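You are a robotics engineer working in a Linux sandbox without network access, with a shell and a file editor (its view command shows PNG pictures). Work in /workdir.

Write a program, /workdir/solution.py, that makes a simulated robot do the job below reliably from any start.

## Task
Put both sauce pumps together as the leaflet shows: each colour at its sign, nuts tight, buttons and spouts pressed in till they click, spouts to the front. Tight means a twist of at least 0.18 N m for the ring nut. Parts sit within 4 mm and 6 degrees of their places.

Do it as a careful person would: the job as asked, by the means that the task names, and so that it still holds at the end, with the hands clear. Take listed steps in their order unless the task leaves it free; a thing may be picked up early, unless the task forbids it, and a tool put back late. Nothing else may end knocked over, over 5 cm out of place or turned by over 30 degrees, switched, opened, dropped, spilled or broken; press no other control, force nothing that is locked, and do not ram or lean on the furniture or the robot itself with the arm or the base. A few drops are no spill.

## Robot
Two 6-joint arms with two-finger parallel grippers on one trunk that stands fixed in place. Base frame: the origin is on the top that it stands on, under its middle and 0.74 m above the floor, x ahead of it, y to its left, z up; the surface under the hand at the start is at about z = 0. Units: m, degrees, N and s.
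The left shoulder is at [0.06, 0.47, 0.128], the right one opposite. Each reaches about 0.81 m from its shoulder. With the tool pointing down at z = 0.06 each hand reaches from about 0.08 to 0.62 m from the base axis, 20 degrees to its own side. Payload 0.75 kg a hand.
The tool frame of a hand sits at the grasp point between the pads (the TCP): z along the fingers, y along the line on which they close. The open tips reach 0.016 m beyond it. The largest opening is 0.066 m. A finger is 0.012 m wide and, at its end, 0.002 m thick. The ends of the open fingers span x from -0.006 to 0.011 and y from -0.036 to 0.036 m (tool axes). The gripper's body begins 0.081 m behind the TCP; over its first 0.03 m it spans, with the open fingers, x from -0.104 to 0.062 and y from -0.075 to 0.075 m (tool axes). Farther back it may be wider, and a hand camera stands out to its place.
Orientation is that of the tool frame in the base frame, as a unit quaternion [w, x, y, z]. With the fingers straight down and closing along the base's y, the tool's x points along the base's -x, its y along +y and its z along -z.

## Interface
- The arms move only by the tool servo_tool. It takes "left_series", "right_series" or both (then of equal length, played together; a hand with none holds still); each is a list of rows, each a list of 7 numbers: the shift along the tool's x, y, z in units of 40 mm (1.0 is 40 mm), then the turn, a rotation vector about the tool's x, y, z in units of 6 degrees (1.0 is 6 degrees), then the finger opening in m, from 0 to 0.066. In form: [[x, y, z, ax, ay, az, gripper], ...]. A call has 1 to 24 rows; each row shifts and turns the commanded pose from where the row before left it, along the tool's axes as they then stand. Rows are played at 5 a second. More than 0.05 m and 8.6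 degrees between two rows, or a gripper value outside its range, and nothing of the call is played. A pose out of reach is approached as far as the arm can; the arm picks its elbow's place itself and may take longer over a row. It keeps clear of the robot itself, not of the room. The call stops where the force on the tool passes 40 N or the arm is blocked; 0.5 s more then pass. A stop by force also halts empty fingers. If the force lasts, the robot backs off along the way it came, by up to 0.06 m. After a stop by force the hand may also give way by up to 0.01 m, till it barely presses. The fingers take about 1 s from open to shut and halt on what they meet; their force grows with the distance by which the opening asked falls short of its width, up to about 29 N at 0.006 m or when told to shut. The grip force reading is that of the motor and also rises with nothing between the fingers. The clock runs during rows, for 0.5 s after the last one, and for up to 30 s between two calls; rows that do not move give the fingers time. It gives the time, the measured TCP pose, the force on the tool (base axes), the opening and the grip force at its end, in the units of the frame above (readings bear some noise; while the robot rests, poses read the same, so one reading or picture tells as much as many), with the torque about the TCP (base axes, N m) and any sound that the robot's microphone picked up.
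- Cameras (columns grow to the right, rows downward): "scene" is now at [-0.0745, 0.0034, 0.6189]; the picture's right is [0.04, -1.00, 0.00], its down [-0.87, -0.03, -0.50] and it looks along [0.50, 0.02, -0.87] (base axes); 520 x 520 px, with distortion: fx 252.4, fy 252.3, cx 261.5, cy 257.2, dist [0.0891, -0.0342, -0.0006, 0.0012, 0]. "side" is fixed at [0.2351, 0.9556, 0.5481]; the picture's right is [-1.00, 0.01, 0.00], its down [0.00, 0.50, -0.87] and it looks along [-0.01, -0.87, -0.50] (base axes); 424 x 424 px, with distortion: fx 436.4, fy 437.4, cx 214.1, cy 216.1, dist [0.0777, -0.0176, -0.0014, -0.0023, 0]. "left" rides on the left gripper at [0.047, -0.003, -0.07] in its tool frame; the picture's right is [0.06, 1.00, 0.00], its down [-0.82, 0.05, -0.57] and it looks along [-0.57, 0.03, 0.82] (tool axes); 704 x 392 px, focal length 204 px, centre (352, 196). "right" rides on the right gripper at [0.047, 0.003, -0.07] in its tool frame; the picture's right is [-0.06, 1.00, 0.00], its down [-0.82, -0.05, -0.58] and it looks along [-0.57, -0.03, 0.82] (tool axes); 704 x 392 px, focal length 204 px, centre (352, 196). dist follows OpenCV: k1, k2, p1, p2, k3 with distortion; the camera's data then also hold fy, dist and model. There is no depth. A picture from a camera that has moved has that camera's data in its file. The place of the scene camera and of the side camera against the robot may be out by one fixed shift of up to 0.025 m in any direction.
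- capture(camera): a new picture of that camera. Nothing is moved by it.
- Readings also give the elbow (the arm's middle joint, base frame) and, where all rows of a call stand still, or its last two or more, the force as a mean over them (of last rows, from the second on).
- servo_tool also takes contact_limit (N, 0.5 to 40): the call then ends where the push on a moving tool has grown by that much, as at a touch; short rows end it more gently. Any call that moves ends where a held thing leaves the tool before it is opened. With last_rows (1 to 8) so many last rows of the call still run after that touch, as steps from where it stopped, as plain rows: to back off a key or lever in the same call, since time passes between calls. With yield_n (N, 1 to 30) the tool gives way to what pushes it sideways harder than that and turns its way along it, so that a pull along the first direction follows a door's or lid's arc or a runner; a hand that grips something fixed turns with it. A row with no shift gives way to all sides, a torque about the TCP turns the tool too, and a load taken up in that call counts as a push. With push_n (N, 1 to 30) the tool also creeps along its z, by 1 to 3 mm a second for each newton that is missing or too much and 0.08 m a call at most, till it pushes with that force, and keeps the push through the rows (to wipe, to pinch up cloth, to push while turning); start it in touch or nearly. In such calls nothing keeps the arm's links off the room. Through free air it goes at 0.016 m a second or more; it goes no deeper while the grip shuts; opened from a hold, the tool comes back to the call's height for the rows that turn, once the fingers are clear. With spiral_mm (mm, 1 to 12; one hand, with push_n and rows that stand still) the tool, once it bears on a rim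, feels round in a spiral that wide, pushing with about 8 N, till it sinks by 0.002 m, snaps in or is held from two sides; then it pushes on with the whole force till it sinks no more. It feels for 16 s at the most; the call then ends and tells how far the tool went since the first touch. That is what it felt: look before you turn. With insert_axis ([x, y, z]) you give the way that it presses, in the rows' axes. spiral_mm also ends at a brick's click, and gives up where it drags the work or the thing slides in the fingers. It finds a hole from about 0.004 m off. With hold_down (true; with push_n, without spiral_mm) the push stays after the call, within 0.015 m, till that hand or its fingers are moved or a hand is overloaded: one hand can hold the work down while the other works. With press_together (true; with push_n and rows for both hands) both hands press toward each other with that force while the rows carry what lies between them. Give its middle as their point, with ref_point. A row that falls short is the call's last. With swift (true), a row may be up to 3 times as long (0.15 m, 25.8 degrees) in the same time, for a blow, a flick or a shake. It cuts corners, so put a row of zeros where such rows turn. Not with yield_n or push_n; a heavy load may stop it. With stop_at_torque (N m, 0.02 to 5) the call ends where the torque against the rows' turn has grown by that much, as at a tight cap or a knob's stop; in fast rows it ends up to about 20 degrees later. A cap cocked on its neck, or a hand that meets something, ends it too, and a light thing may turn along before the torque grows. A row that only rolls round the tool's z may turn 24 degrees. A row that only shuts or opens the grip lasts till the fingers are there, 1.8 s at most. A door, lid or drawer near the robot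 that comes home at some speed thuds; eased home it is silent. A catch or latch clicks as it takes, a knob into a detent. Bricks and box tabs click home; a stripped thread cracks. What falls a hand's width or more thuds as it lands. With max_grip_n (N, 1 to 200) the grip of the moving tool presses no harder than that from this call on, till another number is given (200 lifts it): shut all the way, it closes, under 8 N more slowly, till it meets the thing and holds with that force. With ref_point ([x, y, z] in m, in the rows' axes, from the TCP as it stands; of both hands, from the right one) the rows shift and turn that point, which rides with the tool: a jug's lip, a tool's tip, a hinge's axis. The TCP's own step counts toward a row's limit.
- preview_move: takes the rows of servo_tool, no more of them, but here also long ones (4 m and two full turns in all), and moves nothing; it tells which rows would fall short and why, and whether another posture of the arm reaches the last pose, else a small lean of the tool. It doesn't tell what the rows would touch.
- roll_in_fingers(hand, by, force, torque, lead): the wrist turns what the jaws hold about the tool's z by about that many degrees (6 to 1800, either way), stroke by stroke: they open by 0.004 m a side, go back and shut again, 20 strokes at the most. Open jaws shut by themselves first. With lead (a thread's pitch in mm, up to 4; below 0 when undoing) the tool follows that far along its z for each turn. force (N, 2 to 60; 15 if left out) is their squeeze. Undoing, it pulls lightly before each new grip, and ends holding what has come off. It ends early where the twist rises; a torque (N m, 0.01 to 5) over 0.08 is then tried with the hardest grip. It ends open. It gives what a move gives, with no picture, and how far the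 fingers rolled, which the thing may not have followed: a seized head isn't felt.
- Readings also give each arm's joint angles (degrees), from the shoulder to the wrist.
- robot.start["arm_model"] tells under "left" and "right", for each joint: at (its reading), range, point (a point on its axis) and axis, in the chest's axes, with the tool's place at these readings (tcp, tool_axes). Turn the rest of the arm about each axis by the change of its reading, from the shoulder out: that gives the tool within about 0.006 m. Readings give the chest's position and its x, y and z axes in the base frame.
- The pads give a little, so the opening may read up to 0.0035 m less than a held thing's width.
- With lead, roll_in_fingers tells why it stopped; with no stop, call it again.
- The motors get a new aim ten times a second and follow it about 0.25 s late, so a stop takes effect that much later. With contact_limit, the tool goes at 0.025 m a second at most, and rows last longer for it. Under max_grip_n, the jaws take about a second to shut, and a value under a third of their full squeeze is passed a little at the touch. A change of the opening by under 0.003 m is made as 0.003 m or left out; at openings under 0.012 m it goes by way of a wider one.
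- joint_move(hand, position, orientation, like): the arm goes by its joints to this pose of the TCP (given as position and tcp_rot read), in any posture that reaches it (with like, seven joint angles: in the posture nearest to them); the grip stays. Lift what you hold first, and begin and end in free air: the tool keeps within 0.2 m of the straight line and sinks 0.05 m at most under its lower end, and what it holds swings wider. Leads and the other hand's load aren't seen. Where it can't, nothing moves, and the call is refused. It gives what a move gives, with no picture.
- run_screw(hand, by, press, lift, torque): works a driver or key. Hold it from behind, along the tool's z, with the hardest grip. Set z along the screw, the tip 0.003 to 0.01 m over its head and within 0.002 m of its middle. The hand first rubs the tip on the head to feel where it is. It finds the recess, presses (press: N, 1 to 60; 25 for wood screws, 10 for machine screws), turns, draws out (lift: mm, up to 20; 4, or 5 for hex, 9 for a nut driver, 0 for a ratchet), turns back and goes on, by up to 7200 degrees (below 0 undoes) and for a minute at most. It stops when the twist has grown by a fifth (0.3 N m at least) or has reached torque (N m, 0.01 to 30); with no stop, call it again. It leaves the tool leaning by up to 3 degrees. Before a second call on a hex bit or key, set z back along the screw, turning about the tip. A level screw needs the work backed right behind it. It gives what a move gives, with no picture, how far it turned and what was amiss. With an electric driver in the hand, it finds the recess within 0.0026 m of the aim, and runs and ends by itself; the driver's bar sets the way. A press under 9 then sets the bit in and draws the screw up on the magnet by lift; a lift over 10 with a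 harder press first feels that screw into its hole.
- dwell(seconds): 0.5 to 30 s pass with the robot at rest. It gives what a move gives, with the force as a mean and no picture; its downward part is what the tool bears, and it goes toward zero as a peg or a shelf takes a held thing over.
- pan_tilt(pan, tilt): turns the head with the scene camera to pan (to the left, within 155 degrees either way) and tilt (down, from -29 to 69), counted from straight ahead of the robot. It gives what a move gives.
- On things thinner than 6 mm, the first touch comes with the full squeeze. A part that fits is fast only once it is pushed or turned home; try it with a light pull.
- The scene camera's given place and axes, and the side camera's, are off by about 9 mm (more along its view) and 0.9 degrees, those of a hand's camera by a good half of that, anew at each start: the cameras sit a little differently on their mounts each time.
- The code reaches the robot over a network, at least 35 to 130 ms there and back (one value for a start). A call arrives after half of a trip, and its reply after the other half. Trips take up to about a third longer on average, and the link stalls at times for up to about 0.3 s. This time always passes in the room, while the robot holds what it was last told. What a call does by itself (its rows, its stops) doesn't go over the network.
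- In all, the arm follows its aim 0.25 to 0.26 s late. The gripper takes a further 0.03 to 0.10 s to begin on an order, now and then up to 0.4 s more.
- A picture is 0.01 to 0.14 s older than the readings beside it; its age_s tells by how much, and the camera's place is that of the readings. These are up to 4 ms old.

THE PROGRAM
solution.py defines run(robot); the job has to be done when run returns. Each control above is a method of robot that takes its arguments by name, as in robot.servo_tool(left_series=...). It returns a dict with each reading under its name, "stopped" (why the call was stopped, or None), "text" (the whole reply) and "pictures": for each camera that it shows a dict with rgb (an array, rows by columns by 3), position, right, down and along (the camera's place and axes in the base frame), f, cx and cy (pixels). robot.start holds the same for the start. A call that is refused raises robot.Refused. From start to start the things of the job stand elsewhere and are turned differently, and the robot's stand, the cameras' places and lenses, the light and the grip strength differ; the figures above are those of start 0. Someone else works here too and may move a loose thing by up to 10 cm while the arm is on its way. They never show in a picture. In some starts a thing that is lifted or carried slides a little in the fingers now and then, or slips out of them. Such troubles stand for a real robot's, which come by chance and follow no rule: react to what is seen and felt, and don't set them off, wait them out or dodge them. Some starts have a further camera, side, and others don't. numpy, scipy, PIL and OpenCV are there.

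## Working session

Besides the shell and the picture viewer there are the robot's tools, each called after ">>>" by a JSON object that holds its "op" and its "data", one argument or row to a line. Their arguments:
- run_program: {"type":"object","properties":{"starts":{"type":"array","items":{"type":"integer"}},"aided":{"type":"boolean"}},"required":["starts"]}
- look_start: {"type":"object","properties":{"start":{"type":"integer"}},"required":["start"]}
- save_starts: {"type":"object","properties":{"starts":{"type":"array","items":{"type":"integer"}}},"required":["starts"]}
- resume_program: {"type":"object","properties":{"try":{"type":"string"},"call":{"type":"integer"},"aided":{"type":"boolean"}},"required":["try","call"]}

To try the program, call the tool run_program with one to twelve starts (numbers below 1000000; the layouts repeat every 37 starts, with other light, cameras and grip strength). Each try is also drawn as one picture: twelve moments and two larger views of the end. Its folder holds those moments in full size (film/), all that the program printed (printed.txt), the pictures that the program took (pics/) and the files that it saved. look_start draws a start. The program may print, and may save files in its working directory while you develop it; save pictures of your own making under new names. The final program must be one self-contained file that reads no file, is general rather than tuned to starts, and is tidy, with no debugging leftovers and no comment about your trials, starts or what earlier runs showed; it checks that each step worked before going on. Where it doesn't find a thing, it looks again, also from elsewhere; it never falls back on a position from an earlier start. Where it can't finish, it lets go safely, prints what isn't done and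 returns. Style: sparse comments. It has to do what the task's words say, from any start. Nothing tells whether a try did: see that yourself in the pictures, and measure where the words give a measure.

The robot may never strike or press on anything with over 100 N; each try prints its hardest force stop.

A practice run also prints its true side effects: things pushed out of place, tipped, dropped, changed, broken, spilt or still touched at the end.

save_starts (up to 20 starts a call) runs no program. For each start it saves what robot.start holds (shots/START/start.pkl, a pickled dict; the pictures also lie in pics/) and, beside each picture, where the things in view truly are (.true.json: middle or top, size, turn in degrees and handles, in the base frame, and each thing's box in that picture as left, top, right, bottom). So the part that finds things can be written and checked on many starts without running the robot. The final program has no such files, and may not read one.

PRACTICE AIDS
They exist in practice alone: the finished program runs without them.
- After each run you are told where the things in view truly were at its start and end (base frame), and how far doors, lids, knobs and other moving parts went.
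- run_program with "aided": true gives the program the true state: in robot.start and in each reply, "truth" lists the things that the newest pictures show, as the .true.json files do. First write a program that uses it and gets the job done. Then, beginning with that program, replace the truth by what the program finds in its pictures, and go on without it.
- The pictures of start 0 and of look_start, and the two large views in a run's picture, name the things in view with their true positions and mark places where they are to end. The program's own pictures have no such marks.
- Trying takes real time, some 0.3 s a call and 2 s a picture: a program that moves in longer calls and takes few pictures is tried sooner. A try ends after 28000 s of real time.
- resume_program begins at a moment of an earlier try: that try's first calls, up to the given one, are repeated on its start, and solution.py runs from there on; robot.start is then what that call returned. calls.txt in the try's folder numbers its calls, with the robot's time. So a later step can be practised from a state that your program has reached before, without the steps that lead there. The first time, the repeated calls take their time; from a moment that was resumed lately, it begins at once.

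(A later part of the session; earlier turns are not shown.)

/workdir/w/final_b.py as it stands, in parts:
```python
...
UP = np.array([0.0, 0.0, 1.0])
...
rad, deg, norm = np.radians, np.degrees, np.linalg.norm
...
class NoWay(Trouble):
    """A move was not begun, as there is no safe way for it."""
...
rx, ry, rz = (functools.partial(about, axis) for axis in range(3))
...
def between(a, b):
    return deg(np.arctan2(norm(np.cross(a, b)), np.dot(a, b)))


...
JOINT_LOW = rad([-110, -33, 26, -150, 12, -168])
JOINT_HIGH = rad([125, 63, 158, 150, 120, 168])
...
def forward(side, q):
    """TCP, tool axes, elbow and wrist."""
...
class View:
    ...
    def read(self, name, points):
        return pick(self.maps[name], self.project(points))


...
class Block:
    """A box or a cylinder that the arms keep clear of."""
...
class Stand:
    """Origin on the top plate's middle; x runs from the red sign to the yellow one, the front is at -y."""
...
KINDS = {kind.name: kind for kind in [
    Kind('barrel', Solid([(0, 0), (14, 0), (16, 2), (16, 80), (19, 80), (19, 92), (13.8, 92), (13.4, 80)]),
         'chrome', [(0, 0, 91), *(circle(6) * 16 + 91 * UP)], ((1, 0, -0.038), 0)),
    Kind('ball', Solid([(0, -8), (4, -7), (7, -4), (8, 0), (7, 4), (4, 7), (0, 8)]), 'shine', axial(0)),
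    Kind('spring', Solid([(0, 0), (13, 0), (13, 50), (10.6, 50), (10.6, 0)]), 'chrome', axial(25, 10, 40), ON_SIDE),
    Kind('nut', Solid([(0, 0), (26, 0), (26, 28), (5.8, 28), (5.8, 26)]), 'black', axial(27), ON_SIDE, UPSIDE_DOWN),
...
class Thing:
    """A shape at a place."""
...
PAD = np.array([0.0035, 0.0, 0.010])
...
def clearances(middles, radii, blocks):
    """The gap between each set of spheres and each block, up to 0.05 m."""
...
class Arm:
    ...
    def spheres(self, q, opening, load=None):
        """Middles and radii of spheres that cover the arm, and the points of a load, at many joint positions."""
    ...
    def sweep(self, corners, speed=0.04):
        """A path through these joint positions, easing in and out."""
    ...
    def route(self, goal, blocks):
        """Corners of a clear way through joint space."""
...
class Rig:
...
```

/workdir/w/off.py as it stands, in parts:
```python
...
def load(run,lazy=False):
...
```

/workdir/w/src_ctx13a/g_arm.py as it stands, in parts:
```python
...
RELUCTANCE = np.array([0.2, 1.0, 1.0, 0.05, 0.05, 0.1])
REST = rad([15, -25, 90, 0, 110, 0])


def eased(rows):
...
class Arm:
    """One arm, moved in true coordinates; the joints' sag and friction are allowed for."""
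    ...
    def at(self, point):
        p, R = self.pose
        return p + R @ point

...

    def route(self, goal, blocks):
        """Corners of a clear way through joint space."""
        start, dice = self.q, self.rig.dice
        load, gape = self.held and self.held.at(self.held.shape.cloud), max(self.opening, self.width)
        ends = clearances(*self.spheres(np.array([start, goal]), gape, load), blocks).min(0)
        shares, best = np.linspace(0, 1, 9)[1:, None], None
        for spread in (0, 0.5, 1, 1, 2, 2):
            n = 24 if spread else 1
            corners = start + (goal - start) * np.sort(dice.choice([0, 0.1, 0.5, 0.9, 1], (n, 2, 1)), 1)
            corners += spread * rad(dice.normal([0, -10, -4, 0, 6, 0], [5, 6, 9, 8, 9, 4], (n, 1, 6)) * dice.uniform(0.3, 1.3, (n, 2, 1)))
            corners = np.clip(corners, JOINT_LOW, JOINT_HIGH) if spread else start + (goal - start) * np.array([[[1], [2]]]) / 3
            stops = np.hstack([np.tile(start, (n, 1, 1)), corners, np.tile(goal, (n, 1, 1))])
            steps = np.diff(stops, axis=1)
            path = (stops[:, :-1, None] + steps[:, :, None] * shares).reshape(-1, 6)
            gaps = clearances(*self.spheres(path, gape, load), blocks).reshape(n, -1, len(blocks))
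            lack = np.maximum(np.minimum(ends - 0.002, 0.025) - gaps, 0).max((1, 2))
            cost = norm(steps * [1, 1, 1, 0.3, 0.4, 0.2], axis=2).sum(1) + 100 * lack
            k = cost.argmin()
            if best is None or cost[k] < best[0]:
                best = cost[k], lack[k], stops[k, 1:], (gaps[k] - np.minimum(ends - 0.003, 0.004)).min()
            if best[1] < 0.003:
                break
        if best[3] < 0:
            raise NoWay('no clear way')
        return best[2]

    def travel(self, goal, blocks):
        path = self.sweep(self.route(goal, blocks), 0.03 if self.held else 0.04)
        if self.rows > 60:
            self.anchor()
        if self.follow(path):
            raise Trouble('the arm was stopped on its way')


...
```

View /workdir/runs/045_start136/film.png

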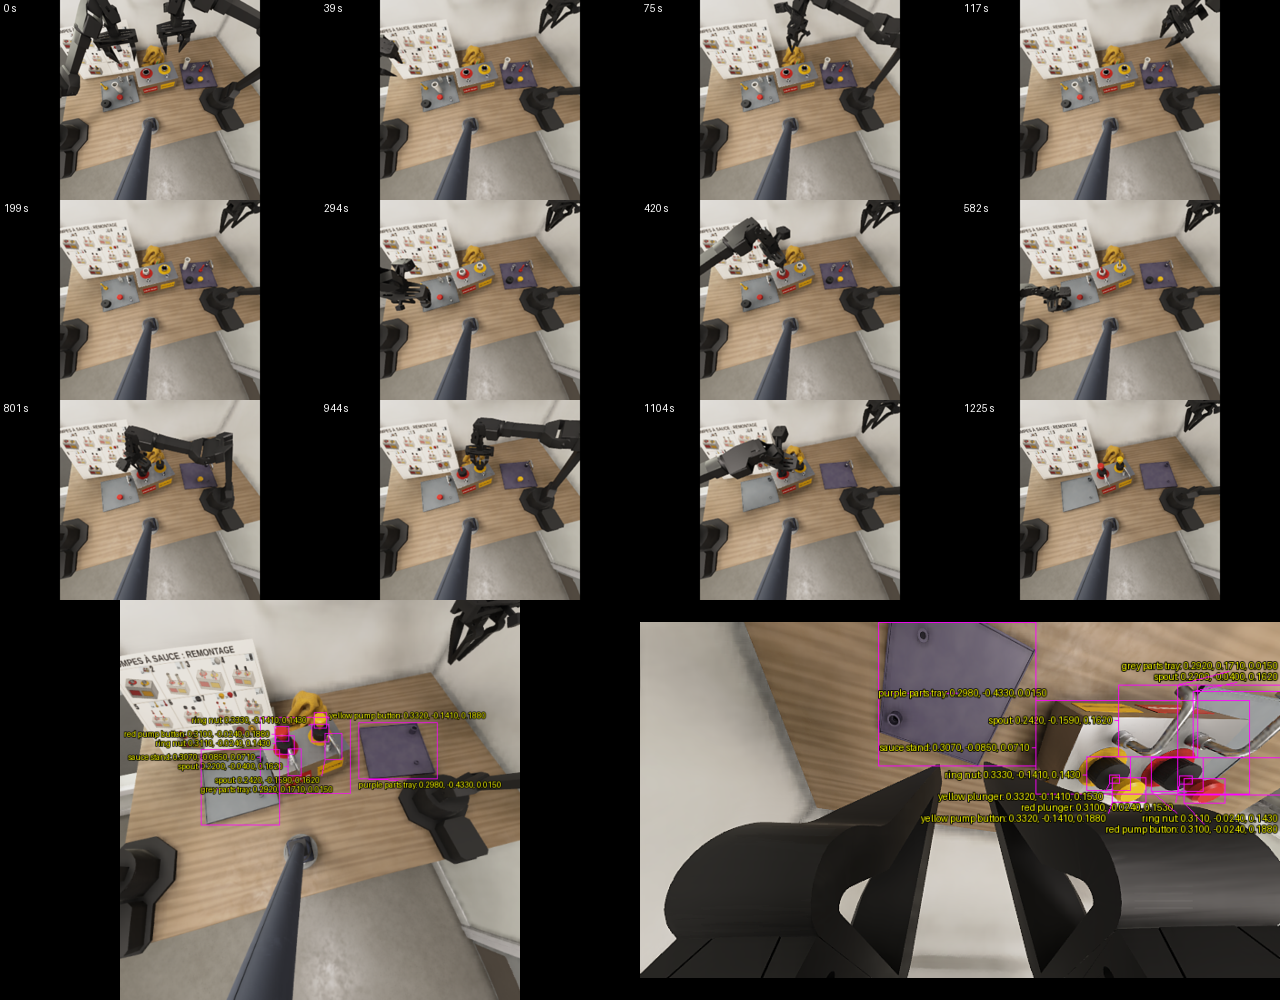

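```bash
cd /workdir; cat w/mont.py | head -20; P=runs/045_start136/pics; python3 w/mont.py w/a.png 3 0.65 $P/144_right.png $P/148_right.png $P/151_right.png $P/153_right.png $P/161_right.png $P/166_left.png $P/169_left.png $P/171_left.png $P/173_left.png; for n in 148_right 151_right 153_right 161_right 166_left 169_left 171_left 173_left; do python3 -c "
import json;d=json.load(open('$P/$n.json'));print('$n',{k:d[k] for k in d if k in ('position','clock','age_s','time')})"; done; sed -n 116,140p runs/045_start136/calls.txt
```

```text
import sys,cv2,numpy as np,os
def mont(files,out,cols=2,scale=1.0):
    ims=[]
    for f in files:
        im=cv2.imread(f) if isinstance(f,str) else f
        im=cv2.resize(im,None,fx=scale,fy=scale,interpolation=cv2.INTER_CUBIC if scale>1 else cv2.INTER_AREA)
        if isinstance(f,str): cv2.putText(im,os.path.basename(f)[:-4],(5,im.shape[0]-8),0,0.6,(0,255,0),2)
        ims.append(im)
    H=max(i.shape[0] for i in ims);W=max(i.shape[1] for i in ims)
    ims=[np.pad(i,((0,H-i.shape[0]),(0,W-i.shape[1]),(0,0))) for i in ims]
    while len(ims)%cols: ims.append(ims[0]*0)
    cv2.imwrite(out,np.vstack([np.hstack(ims[r:r+cols]) for r in range(0,len(ims),cols)]))
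if __name__=='__main__':
    mont(sys.argv[4:],sys.argv[1],int(sys.argv[2]),float(sys.argv[3]))
148_right {'position': [0.2798, -0.1885, 0.2892], 'age_s': 0.052}
151_right {'position': [0.3338, -0.3217, 0.1141], 'age_s': 0.045}
153_right {'position': [0.3337, -0.3211, 0.0932], 'age_s': 0.038}
161_right {'position': [0.2825, -0.0883, 0.2675], 'age_s': 0.034}
166_left {'position': [0.23, 0.2108, 0.3729], 'age_s': 0.023}
169_left {'position': [0.412, 0.2288, 0.3102], 'age_s': 0.025}
171_left {'position': [0.3769, 0.163, 0.326], 'age_s': 0.025}
173_left {'position': [0.1962, 0.0518, 0.3018], 'age_s': 0.051}
116 220.6 s capture
117 223.2 s servo_tool
118 223.3 s capture
119 227.6 s servo_tool
120 228.8 s servo_tool
121 231.4 s servo_tool
122 231.5 s capture
123 243.2 s servo_tool
124 243.3 s capture
125 245.4 s servo_tool
126 245.5 s capture
127 248.3 s servo_tool
128 249.2 s joint_move
129 250.6 s servo_tool
130 252.4 s servo_tool
131 255.4 s servo_tool
132 260.5 s servo_tool
133 260.6 s capture
134 263.2 s servo_tool
135 267.6 s servo_tool
136 268.4 s joint_move
137 271.2 s servo_tool
138 271.4 s capture
139 274.6 s servo_tool
140 274.7 s capture
```

View /workdir/w/a.png

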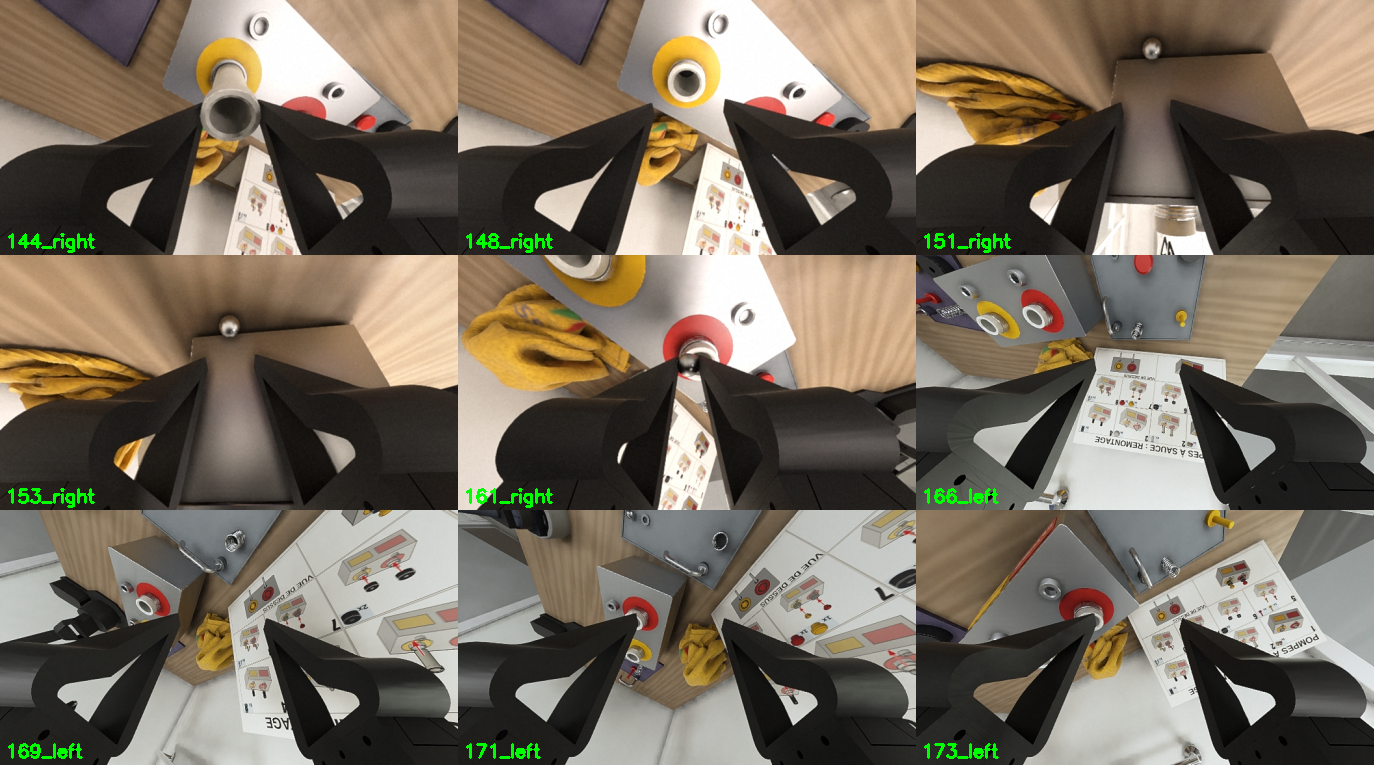

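```bash
cd /workdir; cat > solution.py <<'X'
def run(robot):
    s = robot.start
    print({k: s[k] for k in s if k in ('clock', 'right_position', 'right_contact_force', 'right_joint angles', 'stopped')})
    r = robot.capture(camera='scene')
    print([t for t in r['truth'] if 'stand' in str(t)][:1] if isinstance(r['truth'], list) else str(r['truth'])[:300])
X
```

```text
(no output)
```

>>> {"op": "resume_program", "data": {
  "try": "045_start136",
  "call": 131,
  "aided": true
}}

```text
start 136: the program ran to its end; ended at 256 s after 1 calls; force stops 0; side effects: sp ball1 is still touched; picture: runs/046_start136/film.png
truly, at the start (base frame, m): sauce stand middle [0.297, -0.107, 0.071], turned -88.0 degrees; pump barrel middle [0.293, 0.163, 0.054], turned -70.0 degrees; valve ball middle [0.197, 0.095, 0.016], turned 13.0 degrees; pump spring middle [0.376, 0.148, 0.033], turned 7.0 degrees; red plunger middle [0.323, -0.467, 0.04], turned 45.0 degrees; pump barrel middle [0.381, -0.357, 0.054], turned -99.0 degrees; pump spring middle [0.351, -0.412, 0.033], turned -102.0 degrees; yellow plunger middle [0.338, 0.259, 0.04], turned -171.0 degrees; ring nut middle [0.211, 0.255, 0.022], turned 9.0 degrees; red pump button middle [0.237, 0.165, 0.022], turned -86.0 degrees; spout middle [0.337, 0.086, 0.044], turned -86.0 degrees; ring nut middle [0.255, -0.351, 0.022], turned -99.0 degrees; yellow pump button middle [0.243, -0.427, 0.022], turned -99.0 degrees; spout middle [0.323, -0.526, 0.044], turned -99.0 degrees; grey parts tray middle [0.292, 0.171, 0.015], turned -86.0 degrees; yellow t-shirt middle [0.518, -0.133, 0.038], its own corners (two of the hem, then the upper outer ends) [[0.603, -0.144, 0.002], [0.513, -0.16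, 0.002], [0.5, -0.033, 0.001], [0.575, -0.208, 0.002]], the middle of its top edge [0.429, -0.073, 0.001], 17% lying open
truly, at the end (base frame, m): sauce stand middle [0.297, -0.107, 0.071], turned -88.0 degrees; pump barrel middle [0.31, -0.047, 0.107], turned -83.0 degrees; valve ball middle [0.197, 0.095, 0.016], turned 13.0 degrees; pump spring middle [0.376, 0.148, 0.033], turned 7.0 degrees; red plunger middle [0.323, -0.467, 0.04], turned 45.0 degrees; pump barrel middle [0.314, -0.166, 0.107], turned -91.0 degrees; valve ball middle [0.338, -0.243, 0.048], turned 164.0 degrees; pump spring middle [0.351, -0.412, 0.033], turned -102.0 degrees; yellow plunger middle [0.338, 0.259, 0.04], turned -171.0 degrees; ring nut middle [0.211, 0.255, 0.022], turned 9.0 degrees; red pump button middle [0.237, 0.165, 0.022], turned -86.0 degrees; spout middle [0.337, 0.086, 0.044], turned -86.0 degrees; ring nut middle [0.255, -0.351, 0.022], turned -99.0 degrees; yellow pump button middle [0.243, -0.427, 0.022], turned -99.0 degrees; spout middle [0.323, -0.526, 0.044], turned -99.0 degrees; purple parts tray middle [0.298, -0.433, 0.015], turned -99.0 degrees
{'stopped': None, 'clock': 255.4, 'right_position': [0.3354, -0.2463, 0.0566], 'right_contact_force': [6.5, 2.7, 1.5], 'right_joint angles': [24.7, 3.4, 0.0, 126.3, 38.1, 45.6, -90.9]}
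[{'name': 'sauce stand', 'centre': [0.297, -0.107, 0.071], 'size': [0.254, 0.144, 0.141], 'yaw': -88.0, 'tilt': 0, 'foot_top_z': [0.0, 0.141]}]
```

>>> {"op": "resume_program", "data": {
  "try": "045_start136",
  "call": 132,
  "aided": true
}}

```text
start 136: the program ran to its end; ended at 261 s after 1 calls; force stops 0; side effects: sp ball1 is still touched; picture: runs/047_start136/film.png
truly, at the start (base frame, m): sauce stand middle [0.297, -0.107, 0.071], turned -88.0 degrees; pump barrel middle [0.293, 0.163, 0.054], turned -70.0 degrees; valve ball middle [0.197, 0.095, 0.016], turned 13.0 degrees; pump spring middle [0.376, 0.148, 0.033], turned 7.0 degrees; red plunger middle [0.323, -0.467, 0.04], turned 45.0 degrees; pump barrel middle [0.381, -0.357, 0.054], turned -99.0 degrees; pump spring middle [0.351, -0.412, 0.033], turned -102.0 degrees; yellow plunger middle [0.338, 0.259, 0.04], turned -171.0 degrees; ring nut middle [0.211, 0.255, 0.022], turned 9.0 degrees; red pump button middle [0.237, 0.165, 0.022], turned -86.0 degrees; spout middle [0.337, 0.086, 0.044], turned -86.0 degrees; ring nut middle [0.255, -0.351, 0.022], turned -99.0 degrees; yellow pump button middle [0.243, -0.427, 0.022], turned -99.0 degrees; spout middle [0.323, -0.526, 0.044], turned -99.0 degrees; grey parts tray middle [0.292, 0.171, 0.015], turned -86.0 degrees; yellow t-shirt middle [0.518, -0.133, 0.038], its own corners (two of the hem, then the upper outer ends) [[0.603, -0.144, 0.002], [0.513, -0.16, 0.002], [0.5, -0.033, 0.001], [0.575, -0.208, 0.002]], the middle of its top edge [0.429, -0.073, 0.001], 17% lying open
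truly, at the end (base frame, m): sauce stand middle [0.307, -0.085, 0.071], turned -79.0 degrees; pump barrel middle [0.311, -0.023, 0.107], turned -72.0 degrees; valve ball middle [0.197, 0.095, 0.016], turned 13.0 degrees; pump spring middle [0.376, 0.149, 0.033], turned 7.0 degrees; red plunger middle [0.323, -0.467, 0.04], turned 45.0 degrees; pump barrel middle [0.332, -0.141, 0.107], turned -82.0 degrees; valve ball middle [0.309, -0.048, 0.188], turned 129.0 degrees; pump spring middle [0.351, -0.412, 0.033], turned -102.0 degrees; yellow plunger middle [0.338, 0.259, 0.04], turned -171.0 degrees; ring nut middle [0.211, 0.255, 0.022], turned 9.0 degrees; red pump button middle [0.237, 0.165, 0.022], turned -86.0 degrees; spout middle [0.337, 0.086, 0.044], turned -86.0 degrees; ring nut middle [0.255, -0.351, 0.022], turned -99.0 degrees; yellow pump button middle [0.243, -0.427, 0.022], turned -99.0 degrees; spout middle [0.323, -0.526, 0.044], turned -99.0 degrees; yellow t-shirt middle [0.518, -0.133, 0.038], its own corners (two of the hem, then the upper outer ends) [[0.603, -0.144, 0.002], [0.513, -0.16, 0.002], [0.5, -0.033, 0.001], [0.575, -0.208, 0.002]], the middle of its top edge [0.429, -0.073, 0.001], 17% lying open
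{'stopped': None, 'clock': 260.5, 'right_position': [0.3127, -0.0475, 0.1988], 'right_contact_force': [2.7, 6.5, 3.3], 'right_joint angles': [59.7, 26.6, 0.0, 57.9, -1.6, 93.8, 1.5]}
[{'name': 'sauce stand', 'centre': [0.307, -0.085, 0.071], 'size': [0.254, 0.144, 0.141], 'yaw': -79.0, 'tilt': 0, 'foot_top_z': [0.0, 0.141]}]
```

```bash
cd /workdir; cp w/final_b.py solution.py; cat w/off.py; sed -n 1,140p src/e_parts.py
```

```text
# offline helpers: exec(open('w/off.py').read())
import glob,os,pickle,time,json,sys
for _f in sorted(glob.glob('/workdir/src/*.py')): exec(compile(open(_f).read(),_f,'exec'))
np.set_printoptions(precision=2,suppress=True,linewidth=200)
sys.path.insert(0,'/workdir/w')
from mont import mont
from scipy.optimize import least_squares
def load(run,lazy=False):
    if not os.path.isdir(run): run=sorted(glob.glob('/workdir/runs/'+run))[-1]
    D=pickle.load(open(run+'/log.pkl','rb'))
    files=[f for f in glob.glob(run+'/pics/*.png') if not os.path.basename(f).startswith('000_') and ('left' in f[-10:] or 'right' in f[-10:])]
    files.sort(key=lambda f:int(os.path.basename(f).split('_')[0]))
    files=files[len(files)-len(D['views']):]
    V=[]
    for f,d in zip(files,D['views']):
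        v=View.__new__(View);v.__dict__.update(d);v.file=f
        if not lazy: v.rgb=cv2.imread(f)[:,:,::-1].copy()
        V.append(v)
        if not lazy and not hasattr(v,'free'):
            if not hasattr(v,'hand') or getattr(v,'tag','')=='grip': v.other=getattr(v,'hand',None);v.hand=forward(v.side,v.q)[:2];C,R=v.C,v.R;v.C,v.R=v.told;v.free=v.free_mask(8);v.C,v.R=C,R
            else: v.free=v.free_mask(2)
    D['run']=run
    return D,V
def draw(v,pts,s=1,im=None,col=(0,255,0),line=False):
    if im is None: im=cv2.resize(v.rgb[:,:,::-1],None,fx=s,fy=s,interpolation=cv2.INTER_CUBIC)
    uv=(v.project(np.asarray(pts).reshape(-1,3))+0.5)*s-0.5
    for u in uv:
        if abs(u).max()<1e4: cv2.circle(im,(int(u[0]*8),int(u[1]*8)),6,col,-1,cv2.LINE_AA,3)
    return im
def truth0(s): 
    T={}
    for c in('scene','left','right','side'):
        for t in json.load(open(f'/workdir/shots/{s%37}/pics/000_{c}.true.json'))['things']: T[(t['name'],tuple(t['centre']))]=t
    return list(T.values())
def samp(im,uv):
    uv=uv.astype(np.float32);return cv2.remap(im,uv[...,0].reshape(len(uv),-1),uv[...,1].reshape(len(uv),-1),cv2.INTER_CUBIC,borderMode=cv2.BORDER_REPLICATE)
def fitcirc(VV,c,r,half=None,rng=(5,3,2,1.5,1.5),sign=0,fix=None,verbose=True):
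    """half: 'near'/'far' to use only part; sign: +1 brighter outside"""
    x=np.r_[c,r].astype(float);a=np.linspace(0,2*np.pi,72,endpoint=False);e=np.c_[np.cos(a),np.sin(a),0*a]
    for k in rng:
        obs=[]
        for v in VV:
            if not hasattr(v,'fl'): v.fl=cv2.GaussianBlur(v.rgb.astype(np.float32),(0,0),0.6)
            P=x[:3]+x[3]*e;u=v.project(P);t=unit(v.project(P+1e-4*np.c_[-e[:,1],e[:,0],0*a])-u);n=np.c_[t[:,1],-t[:,0]]
            n*=np.sign(((v.project(P+1e-4*e)-u)*n).sum(1))[:,None]
            s=np.arange(-k-.5,k+.6,0.25);pr=samp(v.fl,u[:,None]+s[None,:,None]*n[:,None])
            g=pr[:,4:]-pr[:,:-4];s=s[2:-2]
            g=norm(g,axis=2) if sign==0 else sign*g.sum(2)
            j=g.argmax(1);ok=(j>0)&(j<len(s)-1)&(g.max(1)>4)&(u[:,1]>3)&(u[:,1]<170)&(u[:,0]>3)&(u[:,0]<700)
            d=(e*unit(v.C-P)).sum(1)
            if half=='near': ok&=d>0.1
            if half=='far': ok&=d<-0.1
            obs.append((v,e[ok],u[ok]+s[j[ok],None]*n[ok],n[ok]))
        def res(y):
            return np.r_[np.concatenate([((v.project(y[:3]+y[3]*ee)-u)*n).sum(1) for v,ee,u,n in obs]),[] if fix is None else [(y[i]-val)*1e5 for i,val in fix.items()]]
        o=least_squares(res,x,loss='cauchy',f_scale=0.4,x_scale=1e-3);x=o.x
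    if verbose: print('c',x[:3]*1000,'D %.2f'%(x[3]*2000),'n',len(o.fun),'mad %.2f'%np.median(abs(o.fun)))
    return x
def circ(c,r,n=48):
    a=np.linspace(0,2*np.pi,n,endpoint=False);return np.array(c)+r*np.c_[np.cos(a),np.sin(a),0*a]
def crop(v,p,pts=None,s=4,w=352,h=352,flip=True,cols=None):
    u=v.project(np.array(p,float));k=-s if flip else s
    M=np.array([[k,0,w/2-k*u[0]],[0,k,h/2-k*u[1]]]);im=cv2.warpAffine(np.ascontiguousarray(v.rgb[:,:,::-1]),M,(w,h),flags=cv2.INTER_CUBIC)
    if pts is not None:
        for q in v.project(np.asarray(pts).reshape(-1,3))@M[:,:2].T+M[:,2]:
            if abs(q).max()<1e4: cv2.circle(im,(int(q[0]*8),int(q[1]*8)),7,(0,255,0),-1,cv2.LINE_AA,3)
    return im
def ortho(v,z,x0,x1,y0,y1,res=0.001,A=np.eye(3),c=np.zeros(3)):
    X,Y=np.meshgrid(np.arange(x0,x1,res),np.arange(y1,y0,-res));P=np.dstack([X,Y,0*X])@A.T+np.r_[c[:2],z]
    u=v.project(P).astype(np.float32);return cv2.remap(np.ascontiguousarray(v.rgb[:,:,::-1]),u[...,0],u[...,1],cv2.INTER_LINEAR)
def loadba(run):
    D,V=load(run);E,CR=pickle.load(open(D['run']+'/ba.pkl','rb'));D['E2']=E
    for v,(C,R) in zip(V,CR): v.C,v.R=C,R
    return D,V
def rzmap(VV,c,rmax,z0,z1,res=0.00025):
    rs=np.arange(0.001,rmax,res);zs=np.arange(z1,z0,-res);a=np.linspace(0,2*np.pi,48,endpoint=False);e=np.c_[np.cos(a),np.sin(a),0*a]
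    S=np.zeros((len(zs),len(rs)));N=S*0+1e-9
    for v in VV:
        g=cv2.GaussianBlur(np.sqrt(v.rgb.astype(np.float32)),(0,0),0.6)
        gx,gy=cv2.Sobel(g,-1,1,0,ksize=1),cv2.Sobel(g,-1,0,1,ksize=1)
        for ee in e:
            P=np.r_[c[:2],0]+rs[None,:,None]*ee+zs[:,None,None]*UP
            u=v.project(P);t=unit(v.project(P+1e-4*np.cross(UP,ee))-u);u=u.astype(np.float32)
            X,Y=(cv2.remap(k,u[...,0],u[...,1],cv2.INTER_CUBIC) for k in (gx,gy))
            n=norm(X*t[...,1:]-Y*t[...,:1],axis=2);al=norm(X*t[...,:1]+Y*t[...,1:],axis=2)
            ok=(u[...,1]>2)&(u[...,1]<150)
            S+=ok*np.sqrt(np.maximum(n-2*al,0));N+=ok
    return S/N,rs,zs
def showrz(S,rs,zs,zref=0,k=3):
    pk=(S==ndimage.maximum_filter(S,7))&(S>0.45*S.max());o=sorted([(round(S[i,j],2),round(rs[j]*1000,1),round((zs[i]-zref)*1000,1)) for i,j in zip(*np.nonzero(pk))])[::-1][:12]
    print(' '.join(f'(r{r} z{z} {s})' for s,r,z in o))
    im=cv2.applyColorMap((S/S.max()*255).astype(np.uint8),cv2.COLORMAP_INFERNO);im=cv2.resize(im,None,fx=k,fy=k)
    res=rs[1]-rs[0]
    for r in range(5,int(rs[-1]*1000),5): cv2.putText(im,str(r),(int((r/1000-rs[0])/res*k)-6,12),0,.4,(255,255,255));cv2.line(im,(int((r/1000-rs[0])/res*k),0),(int((r/1000-rs[0])/res*k),5000),(90,90,90))
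    for z in range(-50,200,10):
        y=int((zs[0]-zref-z/1000)/res*k);cv2.line(im,(0,y),(5000,y),(90,90,90));cv2.putText(im,str(z),(0,y),0,.4,(255,255,255))
    return im
def vplane(v,c,d,s0,s1,z0,z1,k=5,grid=True):
    S,Z=np.meshgrid(np.arange(s0,s1,1/k),np.arange(z1,z0,-1/k));P=np.array(c)+S[...,None]*np.array(d)/1000+Z[...,None]*UP/1000
    u=v.project(P).astype(np.float32);im=cv2.remap(np.ascontiguousarray(v.rgb[:,:,::-1]),u[...,0],u[...,1],cv2.INTER_CUBIC)
    if grid:
      for s in range(-200,200,10):
        for z in range(-200,200,10): cv2.circle(im,(int((s-s0)*k),int((z1-z)*k)),2 if s==0 or z==0 else 1,(0,255,0),-1)
    return im

def loadcal(run):
    D,V=load(run);f=D['run']+'/cal.pkl'
    if not os.path.exists(f):
        S=[v for v in V if not hasattr(v,'tag')][:34]
        for v in S: v.place(np.zeros(15))
        pickle.dump(calibrate(S,match_features(S)),open(f,'wb'))
    D['E'],D['X']=pickle.load(open(f,'rb'))
    for v in V: v.place(D['E'][v.side])
    D['start']=int(D['run'].split('start')[-1]);return D,V
def restore(run,n=None):
    d=sorted(glob.glob('/workdir/runs/*'+run))[-1];fs=sorted(glob.glob(d+'/state*.pkl'),key=lambda f:int(f.split('state')[-1][:-4]))
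    f=fs[-1] if n is None else f'{d}/state{n}.pkl'
    src=open('/workdir/w/dev.py').read();exec(src[src.index('def dev_restore'):src.index('#END_RESTORE')],globals())
    class RB: start=None
    D=pickle.load(open(d+'/log.pkl','rb'));n=int(f.split('state')[-1][:-4])-D.get('base',0);RB.start=[c[2] for c in D['calls'][:n] if 'clock' in c[2]][-1]
    job=Job(RB);dev_restore(job,pickle.load(open(f,'rb')));job.D=D;return job
def dbg(*a): print(*a)
def show(*a,**k): pass
def dev_truth(*a): pass
def dev_error(*a): return ''
def dev_seated(*a): pass
def dev_state(*a): pass
def dev_loose(*a): return ""
# ---------------------------------------------------------------- shapes (given in mm)

def circle(n):
    a = (np.arange(n) + 0.5) * 2 * np.pi / n
    return np.c_[np.cos(a), np.sin(a), 0 * a]


def spaced(a, b, step):
    n = max(int(norm(np.subtract(b, a)) / step), 1)
    return a + np.subtract(b, a) * (np.arange(n)[:, None] + 0.5) / n


class Block:
    """A box or a cylinder that the arms keep clear of."""

    def __init__(self, middle, half, R=np.eye(3)):
        self.middle, self.half, self.R = np.array(middle, float), np.array(half, float), R

    def distance(self, points):
        d = np.abs((points - self.middle) @ self.R)
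        if len(self.half) == 2:
            d = np.stack([np.hypot(d[..., 0], d[..., 1]), d[..., 2]], -1)
        d = d - self.half
        return norm(np.maximum(d, 0), axis=-1) + np.minimum(d.max(-1), 0)


def post(x, y, radius, top, bottom=0.0):
    return Block([x, y, (top + bottom) / 2], [radius, (top - bottom) / 2])


class Solid:
    """A body of revolution; its profile runs from the bottom's middle outward, up, and into the bore."""
    round = True

    def __init__(self, profile):
        self.r, self.z = np.array(profile, float).T / 1000
        self.normals = unit(np.c_[np.diff(self.z), -np.diff(self.r)])
        self.bottom, self.height = self.z.min(), self.z.max()
        self.outside = slice(0, self.z.argmax() + 1)
        corners = np.c_[self.r, self.z][self.outside]
        rings = np.vstack([corners, *(spaced(a, b, 0.012) for a, b in zip(corners, corners[1:]) if b[1] - a[1] > 0.02)])
        self.cloud = np.vstack([circle(12 if r else 1) * r + z * UP for r, z in rings])
        self.blocks = [post(0, 0, self.r[k:k + 2].max(), self.z[k + 1], self.z[k])
                       for k in range(self.outside.stop - 1) if self.z[k + 1] > self.z[k]]

    def hides(self, points, eye):
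        r, z = self.r[self.outside] - 0.0004, self.z[self.outside]
        ray = eye - points
        t = (z - points[:, 2:]) / (ray[:, 2:] + 1e-12)
        through = norm(points[:, None, :2] + t[..., None] * ray[:, None, :2], axis=2) < r
        nearest = points + ray * np.clip(-dot(points[:, :2], ray[:, :2]) / (dot(ray[:, :2], ray[:, :2]) + 1e-12), 0, 1)[:, None]
        girth = np.minimum(*(np.interp(nearest[:, 2] + margin, z, r, 0, 0) for margin in (-0.0003, 0.0003)))
        hidden = (through & (t > 0.001) & (t < 1)).any(1) | (norm(nearest[:, :2], axis=1) < girth)
        at_mouth = np.maximum(norm(points[:, :2], axis=1), norm(points[:, :2] + t[:, -1:] * ray[:, :2], axis=1))
        return hidden & (at_mouth >= self.r[-1])

    def edges(self, eye):
        """Points and directions of the creases and outlines that show from eye."""
        found, far, bearing = [], norm(eye[:2]), np.arctan2(eye[1], eye[0])
        for k in range(1, len(self.r) - 1):
            r, z, (a, b) = self.r[k], self.z[k], self.normals[k - 1:k + 1]
            out = circle(int(8 + r * 1300))
            facing = np.c_[out @ eye - r, np.full(len(out), eye[2] - z)] @ np.c_[a, b] > 0
            out = out[facing.any(1) if a[0] * b[1] > a[1] * b[0] else facing.all(1)]
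            found.append((out * r + z * UP, np.cross(UP, out), k < self.outside.stop))
            if k + 1 < self.outside.stop and b[0] > 0.5 and self.z[k + 1] - z > 0.003:
                cos = (r - b[1] * (eye[2] - z) / b[0]) / (far + 1e-9)
                for angle in bearing + np.array([-1, 1]) * np.arccos(cos) if abs(cos) < 1 else ():
                    out = np.array([np.cos(angle), np.sin(angle), 0])
                    ends = out * r + z * UP, out * self.r[k + 1] + self.z[k + 1] * UP
                    line = spaced(*ends, 0.003)
                    found.append((line, 0 * line + unit(ends[1] - ends[0]), True))
        points, along = (np.vstack([f[i] for f in found]) for i in (0, 1))
        shown = ~(np.concatenate([np.full(len(f[0]), f[2]) for f in found]) & self.hides(points, eye))
        return points[shown], along[shown]


class Spout:
    """A bent tube on a collar, with its origin at the end of the plug below the collar and its mouth toward +x."""
    round, radius, bottom = False, 0.005, 0.0
    LINE = np.array([(u, 0, z) for u, z in [(0, 24), (0, 51), (3, 60), (13, 67), (55, 68), (68, 62), (75, 43)]]) / 1000
    COLLAR = Solid([(0, 13), (9, 13), (9, 24), (0, 24)])

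    def __init__(self):
        pieces = list(zip(self.LINE, self.LINE[1:]))
        self.spine = np.vstack([spaced(a, b, 0.003) for a, b in pieces])
        self.along = unit(ndimage.gaussian_filter1d(np.gradient(self.spine, axis=0), 0.8, 0, mode='nearest'))
        self.cloud = np.vstack([np.zeros(3), self.COLLAR.cloud, *(self.spine[::2] + d * self.radius for d in (*circle(4), UP, -UP))])
        self.blocks = [Block((a + b) / 2, [self.radius, norm(b - a) / 2 + 0.002], swing(UP, unit(b - a))) for a, b in pieces]
        self.blocks.append(post(0, 0, 0.009, 0.024))

    def hides(self, points, eye):
        ray, to = unit(eye - points)[:, None], self.spine - points[:, None]
        by_tube = ((norm(np.cross(to, ray), axis=2) < 0.85 * self.radius) & (dot(to, ray) > self.radius)).any(1)
        return by_tube | self.COLLAR.hides(points, eye)

    def edges(self, eye):
        """The tube's outline is that of a row of balls: two sides of each, or a cap where it is seen end on."""
        rays = unit(eye - self.spine)
        aside = np.cross(self.along, rays)
        out = circle(14)[:, None, :2] @ np.stack([np.cross(unit(aside), rays), unit(aside)], 1)[:, None]
        ball, k = np.nonzero((norm(aside, axis=1) < 0.5)[:, None] | (np.arange(14) % 7 == 3))
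        out = out[ball, k, 0]
        points = self.spine[ball] + self.radius * out
        clear = norm(np.cross(self.spine - points[:, None], unit(eye - points)[:, None]), axis=2).min(1) > 0.96 * self.radius
        rim, around = self.COLLAR.edges(eye)
        points, along = np.vstack([points[clear], rim]), np.vstack([np.cross(out, rays[ball])[clear], around])
        shown = ~self.hides(points, eye)
        return points[shown], along[shown]


class Stand:
    """Origin on the top plate's middle; x runs from the red sign to the yellow one, the front is at -y."""
    round = False
    HALF, HEIGHT = np.array([0.127, 0.072]), 0.1257
    NECKS = {'red': np.array([-0.06, 0.015, 0]), 'yellow': np.array([0.06, 0.015, 0])}
    TO_SOCKET = np.array([0, -0.057, 0])
    NECK = Solid([(0, 0), (20.5, 0), (20.5, 15.3), (18, 15.3), (16.2, 13.3), (16.2, 0)])
    SOCKET = Solid([(0, 0), (11, 0), (11, 13.3), (7.5, 13.3), (5.5, 11.3), (5.5, 0)])
    blocks = [Block([0, 0, -HEIGHT / 2], [*HALF, HEIGHT / 2]), *(post(x, 0.015, 0.0215, 0.0153) for x in (-0.06, 0.06)),
              *(post(x, -0.042, 0.011, 0.0133) for x in (-0.06, 0.06))]

    def hides(self, points, eye):
        low, high = np.r_[-self.HALF, -self.HEIGHT], np.r_[self.HALF, -0.001]
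        a, b = ((corner - points) / (eye - points + 1e-12) for corner in (low, high))
        return np.maximum(np.minimum(a, b).max(1), 0) < np.minimum(np.maximum(a, b).min(1), 1)

    def edges(self, eye):
        found = []
        for neck in self.NECKS.values():
            out = circle(60)
            out = out[~self.NECK.hides(out * 0.04, eye - neck)]
            found.append((neck + out * 0.04, np.cross(UP, out)))
            for solid, at in ((self.NECK, neck), (self.SOCKET, neck + self.TO_SOCKET)):
                points, along = solid.edges(eye - at)
                found.append((at + points[points[:, 2] > 0.011], along[points[:, 2] > 0.011]))
        return tuple(np.vstack([f[i] for f in found]) for i in (0, 1))


class Tray:
```

```bash
cd /workdir; export OMP_NUM_THREADS=1; cat > w/t56.py <<'X'
exec(open('/workdir/w/off.py').read())
class RB: start={}
def mk(q0,seed):
    rig=Rig(RB);rig.dice=np.random.default_rng(seed);arm=rig.arms[1]
    arm.told_joints=lambda:q0
    rig.reply={'right_grip_width':0.015};arm.opening=0.0
    arm.held=Thing(KINDS['ball'].shape,PAD,np.eye(3),KINDS['ball'])
    return arm
stand=Thing(Stand(),[0.297,-0.107,0.1257],rz(rad(-88)))
q0=rad([24.7,3.4,126.3,38.1,45.6,-90.9]);q1=rad([59.7,26.6,57.9,-1.6,93.8,1.5])
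for q,ball in ((q0,[0.338,-0.243,0.048]),(q1,[0.309,-0.048,0.188])):
    p,R=forward(-1,q)[:2];print(p+R@PAD,ball,between(R[:,2],-UP))
q0=q0+rad([0,0.3,0,0,0,0])
B=stand.blocks+[Block([0,0,-1.002],[2,2,1])]
for seed in range(30):
    arm=mk(q0,seed)
    try: c=arm.route(q1,B)
    except NoWay: print('noway');continue
    path=arm.sweep(c,0.002);g=clearances(*arm.spheres(path,0.015),B)[:,0]
    rows=arm.sweep(c,0.03)
    print(seed,len(rows),'start gap %.1f min %.1f at %d/%d'%(g[0]*1000,g.min()*1000,g.argmin(),len(g)), deg(c[0]-q0))
X
python3 w/t56.py
```

```text
[ 0.34 -0.24  0.05] [0.338, -0.243, 0.048] 28.4164019819266
[ 0.31 -0.05  0.19] [0.309, -0.048, 0.188] 2.3308762193206833
0 16 start gap 3.7 min 3.7 at 0/213 [-8.01 -6.51 -6.44  3.04  3.11  1.36]
1 15 start gap 3.7 min 3.7 at 0/188 [-2.19 -3.48 -4.83 -4.08  3.93  1.04]
2 29 start gap 3.6 min 3.6 at 0/398 [ -4.29 -10.78 -13.37 -10.53  -2.26  -2.28]
3 17 start gap 4.0 min 4.0 at 0/219 [ -1.74 -15.97   4.12  -9.94   7.68   3.99]
4 17 start gap 3.6 min 3.6 at 0/227 [  4.69 -27.47   7.61 -10.34   0.82   7.13]
5 22 start gap 3.5 min 0.4 at 35/301 [ -1.98 -15.23  -8.68  -4.28   4.65   5.91]
6 16 start gap 3.6 min 3.6 at 0/210 [ -4.19  -3.59 -18.9  -15.46   7.52   7.23]
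noway
8 15 start gap 3.8 min 3.8 at 0/197 [ -7.45  -8.14 -11.92 -10.76  24.15   0.39]
9 19 start gap 3.7 min 3.7 at 0/260 [ -1.17  -6.29 -11.86 -19.36   2.21   3.28]
10 18 start gap 3.7 min 3.7 at 0/242 [ -1.04 -12.88  -7.79 -16.    -5.17   0.48]
11 20 start gap 3.6 min 3.6 at 0/271 [ -9.31 -13.36  -8.64   1.44  -5.07   1.87]
12 17 start gap 3.8 min 3.8 at 0/225 [ -3.72 -13.22  -1.89  -6.55  -4.59  -3.44]
13 18 start gap 4.2 min 4.2 at 0/243 [ -7.51  -4.99  -4.54 -13.15  -0.18  -0.22]
14 16 start gap 3.5 min 1.2 at 27/203 [-4.07 -5.05 -6.02  3.48  0.55 -0.35]
15 17 start gap 3.8 min 3.8 at 0/220 [ -1.61  -9.79  -9.08 -20.94   2.65  -0.38]
16 15 start gap 3.6 min 3.5 at 3/192 [ -0.34  -3.05 -20.95 -22.38  14.73  13.1 ]
17 15 start gap 3.8 min 3.8 at 0/196 [-2.89 -7.32 -2.98 -4.69  1.8  -1.18]
18 18 start gap 3.5 min 3.2 at 9/232 [-7.77 -9.05 -8.64  6.02 -0.05 -0.45]
19 20 start gap 3.5 min 0.4 at 33/274 [ -5.58 -13.7  -10.02   4.47  -5.16  -3.24]
20 21 start gap 4.3 min -0.6 at 116/277 [-6.68 -5.19  6.21 -2.83 11.75 -2.79]
21 16 start gap 4.0 min 4.0 at 0/205 [-7.17 -9.61  2.85 -0.8  -7.71  3.26]
22 17 start gap 3.6 min 3.6 at 0/223 [ -0.82  -8.44  -7.93 -11.12  -4.66  -1.7 ]
noway
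24 18 start gap 3.5 min 2.5 at 20/232 [ -4.75  -8.58 -10.68  -0.83  -1.88   3.06]
25 19 start gap 3.8 min 1.2 at 49/259 [ -3.56 -10.42  -1.58  -2.71   3.04   3.04]
26 20 start gap 3.7 min 3.7 at 0/271 [-11.73 -11.45 -13.55  -0.42  -1.3    7.21]
27 17 start gap 3.9 min 3.9 at 0/227 [  0.86 -14.39   5.2  -13.1   13.45   2.81]
28 20 start gap 4.3 min -3.0 at 64/271 [-4.38 -6.71  0.56 -6.16  9.88  0.2 ]
29 16 start gap 3.8 min 3.8 at 0/210 [-9.27 -4.37 -1.83  4.09 -7.83  1.52]
```

```bash
cd /workdir; export OMP_NUM_THREADS=1; python3 - <<'X'
exec(open('/workdir/w/ed.py').read())
s=open('src/g_arm.py').read()
a=s.index("    def route(self, goal, blocks):");b=s.index("    def travel(self, goal, blocks):")
open('w/route_old.py','w').write("class _O:\n"+s[a:b])
new='''    def appraise_routes(self, stops, blocks):
        """The cost of each way through joint space, its lack of room, and whether it is clear.

        The room that is wanted grows from what there is at the ends."""
        steps = np.diff(stops, axis=1)
        path = np.hstack([stops[:, :1], (stops[:, :-1, None] + steps[:, :, None] * ROUTE_SHARES).reshape(len(stops), -1, 6)])
        load, gape = self.held and self.held.at(self.held.shape.cloud), max(self.opening, self.width)
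        gaps = clearances(*self.spheres(path.reshape(-1, 6), gape, load), blocks).reshape(*path.shape[:2], -1)
        hand = forward(self.side, path)[0]
        grown = np.minimum(*(gaps[:, [k]] + 0.25 * norm(hand - hand[:, [k]], axis=2, keepdims=True) for k in (0, -1)))
        least = gaps[:, [0, -1]].min(1, keepdims=True)
        lack = sum(np.maximum(np.minimum(room - 0.002, 0.025) - gaps, 0).max((1, 2)) for room in (least, grown))
        cost = norm(steps * [1, 1, 1, 0.3, 0.4, 0.2], axis=2).sum(1) + 70 * lack
        clear = (gaps >= np.minimum(least - 0.003, 0.004)).all((1, 2))
        return cost + 10 * ~clear, lack, clear

    def route(self, goal, blocks):
        """Corners of a clear way through joint space: ever wider arcs are tried, then small changes of the best."""
        start, dice, best = self.q, self.rig.dice, (np.inf,)
        stops = np.linspace(start, goal, 4)[None]
        for spread in (0.5, 1, 1, 2, 2, 0, 0, 0, None):
            ways = zip(*self.appraise_routes(stops, blocks), stops)
            best = min(best, *ways, key=lambda way: way[0])
            if spread is None or best[1] < 0.005 and best[2]:
                break
            stops = np.tile(best[3], (24, 1, 1))
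            if spread:
                arcs = rad(dice.normal([0, -10, -4, 0, 6, 0], [5, 6, 9, 8, 9, 4], (24, 1, 6)) * dice.uniform(0.3, 1.3, (24, 2, 1)))
                stops[:, 1:3] = start + (goal - start) * np.sort(dice.choice([0, 0.1, 0.5, 0.9, 1], (24, 2, 1)), 1) + spread * arcs
            else:
                stops[:, 1:3] += rad(dice.normal(0, 3, (24, 2, 6)))
            stops[:, 1:3] = np.clip(stops[:, 1:3], JOINT_LOW, JOINT_HIGH)
        if not best[2]:
            raise NoWay('no clear way')
        return best[3][1:]

'''
s=s[:a]+new+s[b:]
s=s.replace("REST = rad([15, -25, 90, 0, 110, 0])\n","REST = rad([15, -25, 90, 0, 110, 0])\nROUTE_SHARES = np.linspace(0, 1, 11)[1:, None]\n")
open('src/g_arm.py','w').write(s)
X
cat >> w/t56.py <<'X'
X
python3 - <<'X'
s=open('/workdir/w/t56.py').read()
s=s[:s.index('for seed in range(30)')]+'''exec(open('/workdir/w/route_old.py').read())
for name,f in (('old',_O.route),('new',Arm.route)):
  out=[];t=time.time()
  for seed in range(30):
    arm=mk(q0,seed)
    try: c=f(arm,q1,B)
    except NoWay: print('noway');continue
    path=arm.sweep(c,0.002);g=clearances(*arm.spheres(path,0.015),B)[:,0]
    d=norm(forward(-1,path)[0]-forward(-1,q0)[0],axis=1)
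    out.append([len(arm.sweep(c,0.03)),g.min()*1000,g[d>0.02].min()*1000,g[d>0.05].min()*1000,g[d>0.1].min()*1000])
  out=np.array(out);print(name,'%.2f s'%((time.time()-t)/30),'min',out.min(0),'med',np.median(out,0),'max',out.max(0))
'''
open('/workdir/w/t56.py','w').write(s)
X
python3 w/t56.py
```

```text
[ 0.34 -0.24  0.05] [0.338, -0.243, 0.048] 28.4164019819266
[ 0.31 -0.05  0.19] [0.309, -0.048, 0.188] 2.3308762193206833
noway
noway
old 0.07 s min [15.   -3.04 -3.04 -3.04  4.53] med [17.    3.65  5.19  8.03 15.99] max [29.    4.19 16.82 30.88 32.32]
new 0.13 s min [15.    3.18  3.66 10.23 20.4 ] med [21.5   3.87 10.29 21.46 32.  ] max [26.    4.49 23.18 49.96 50.  ]
```

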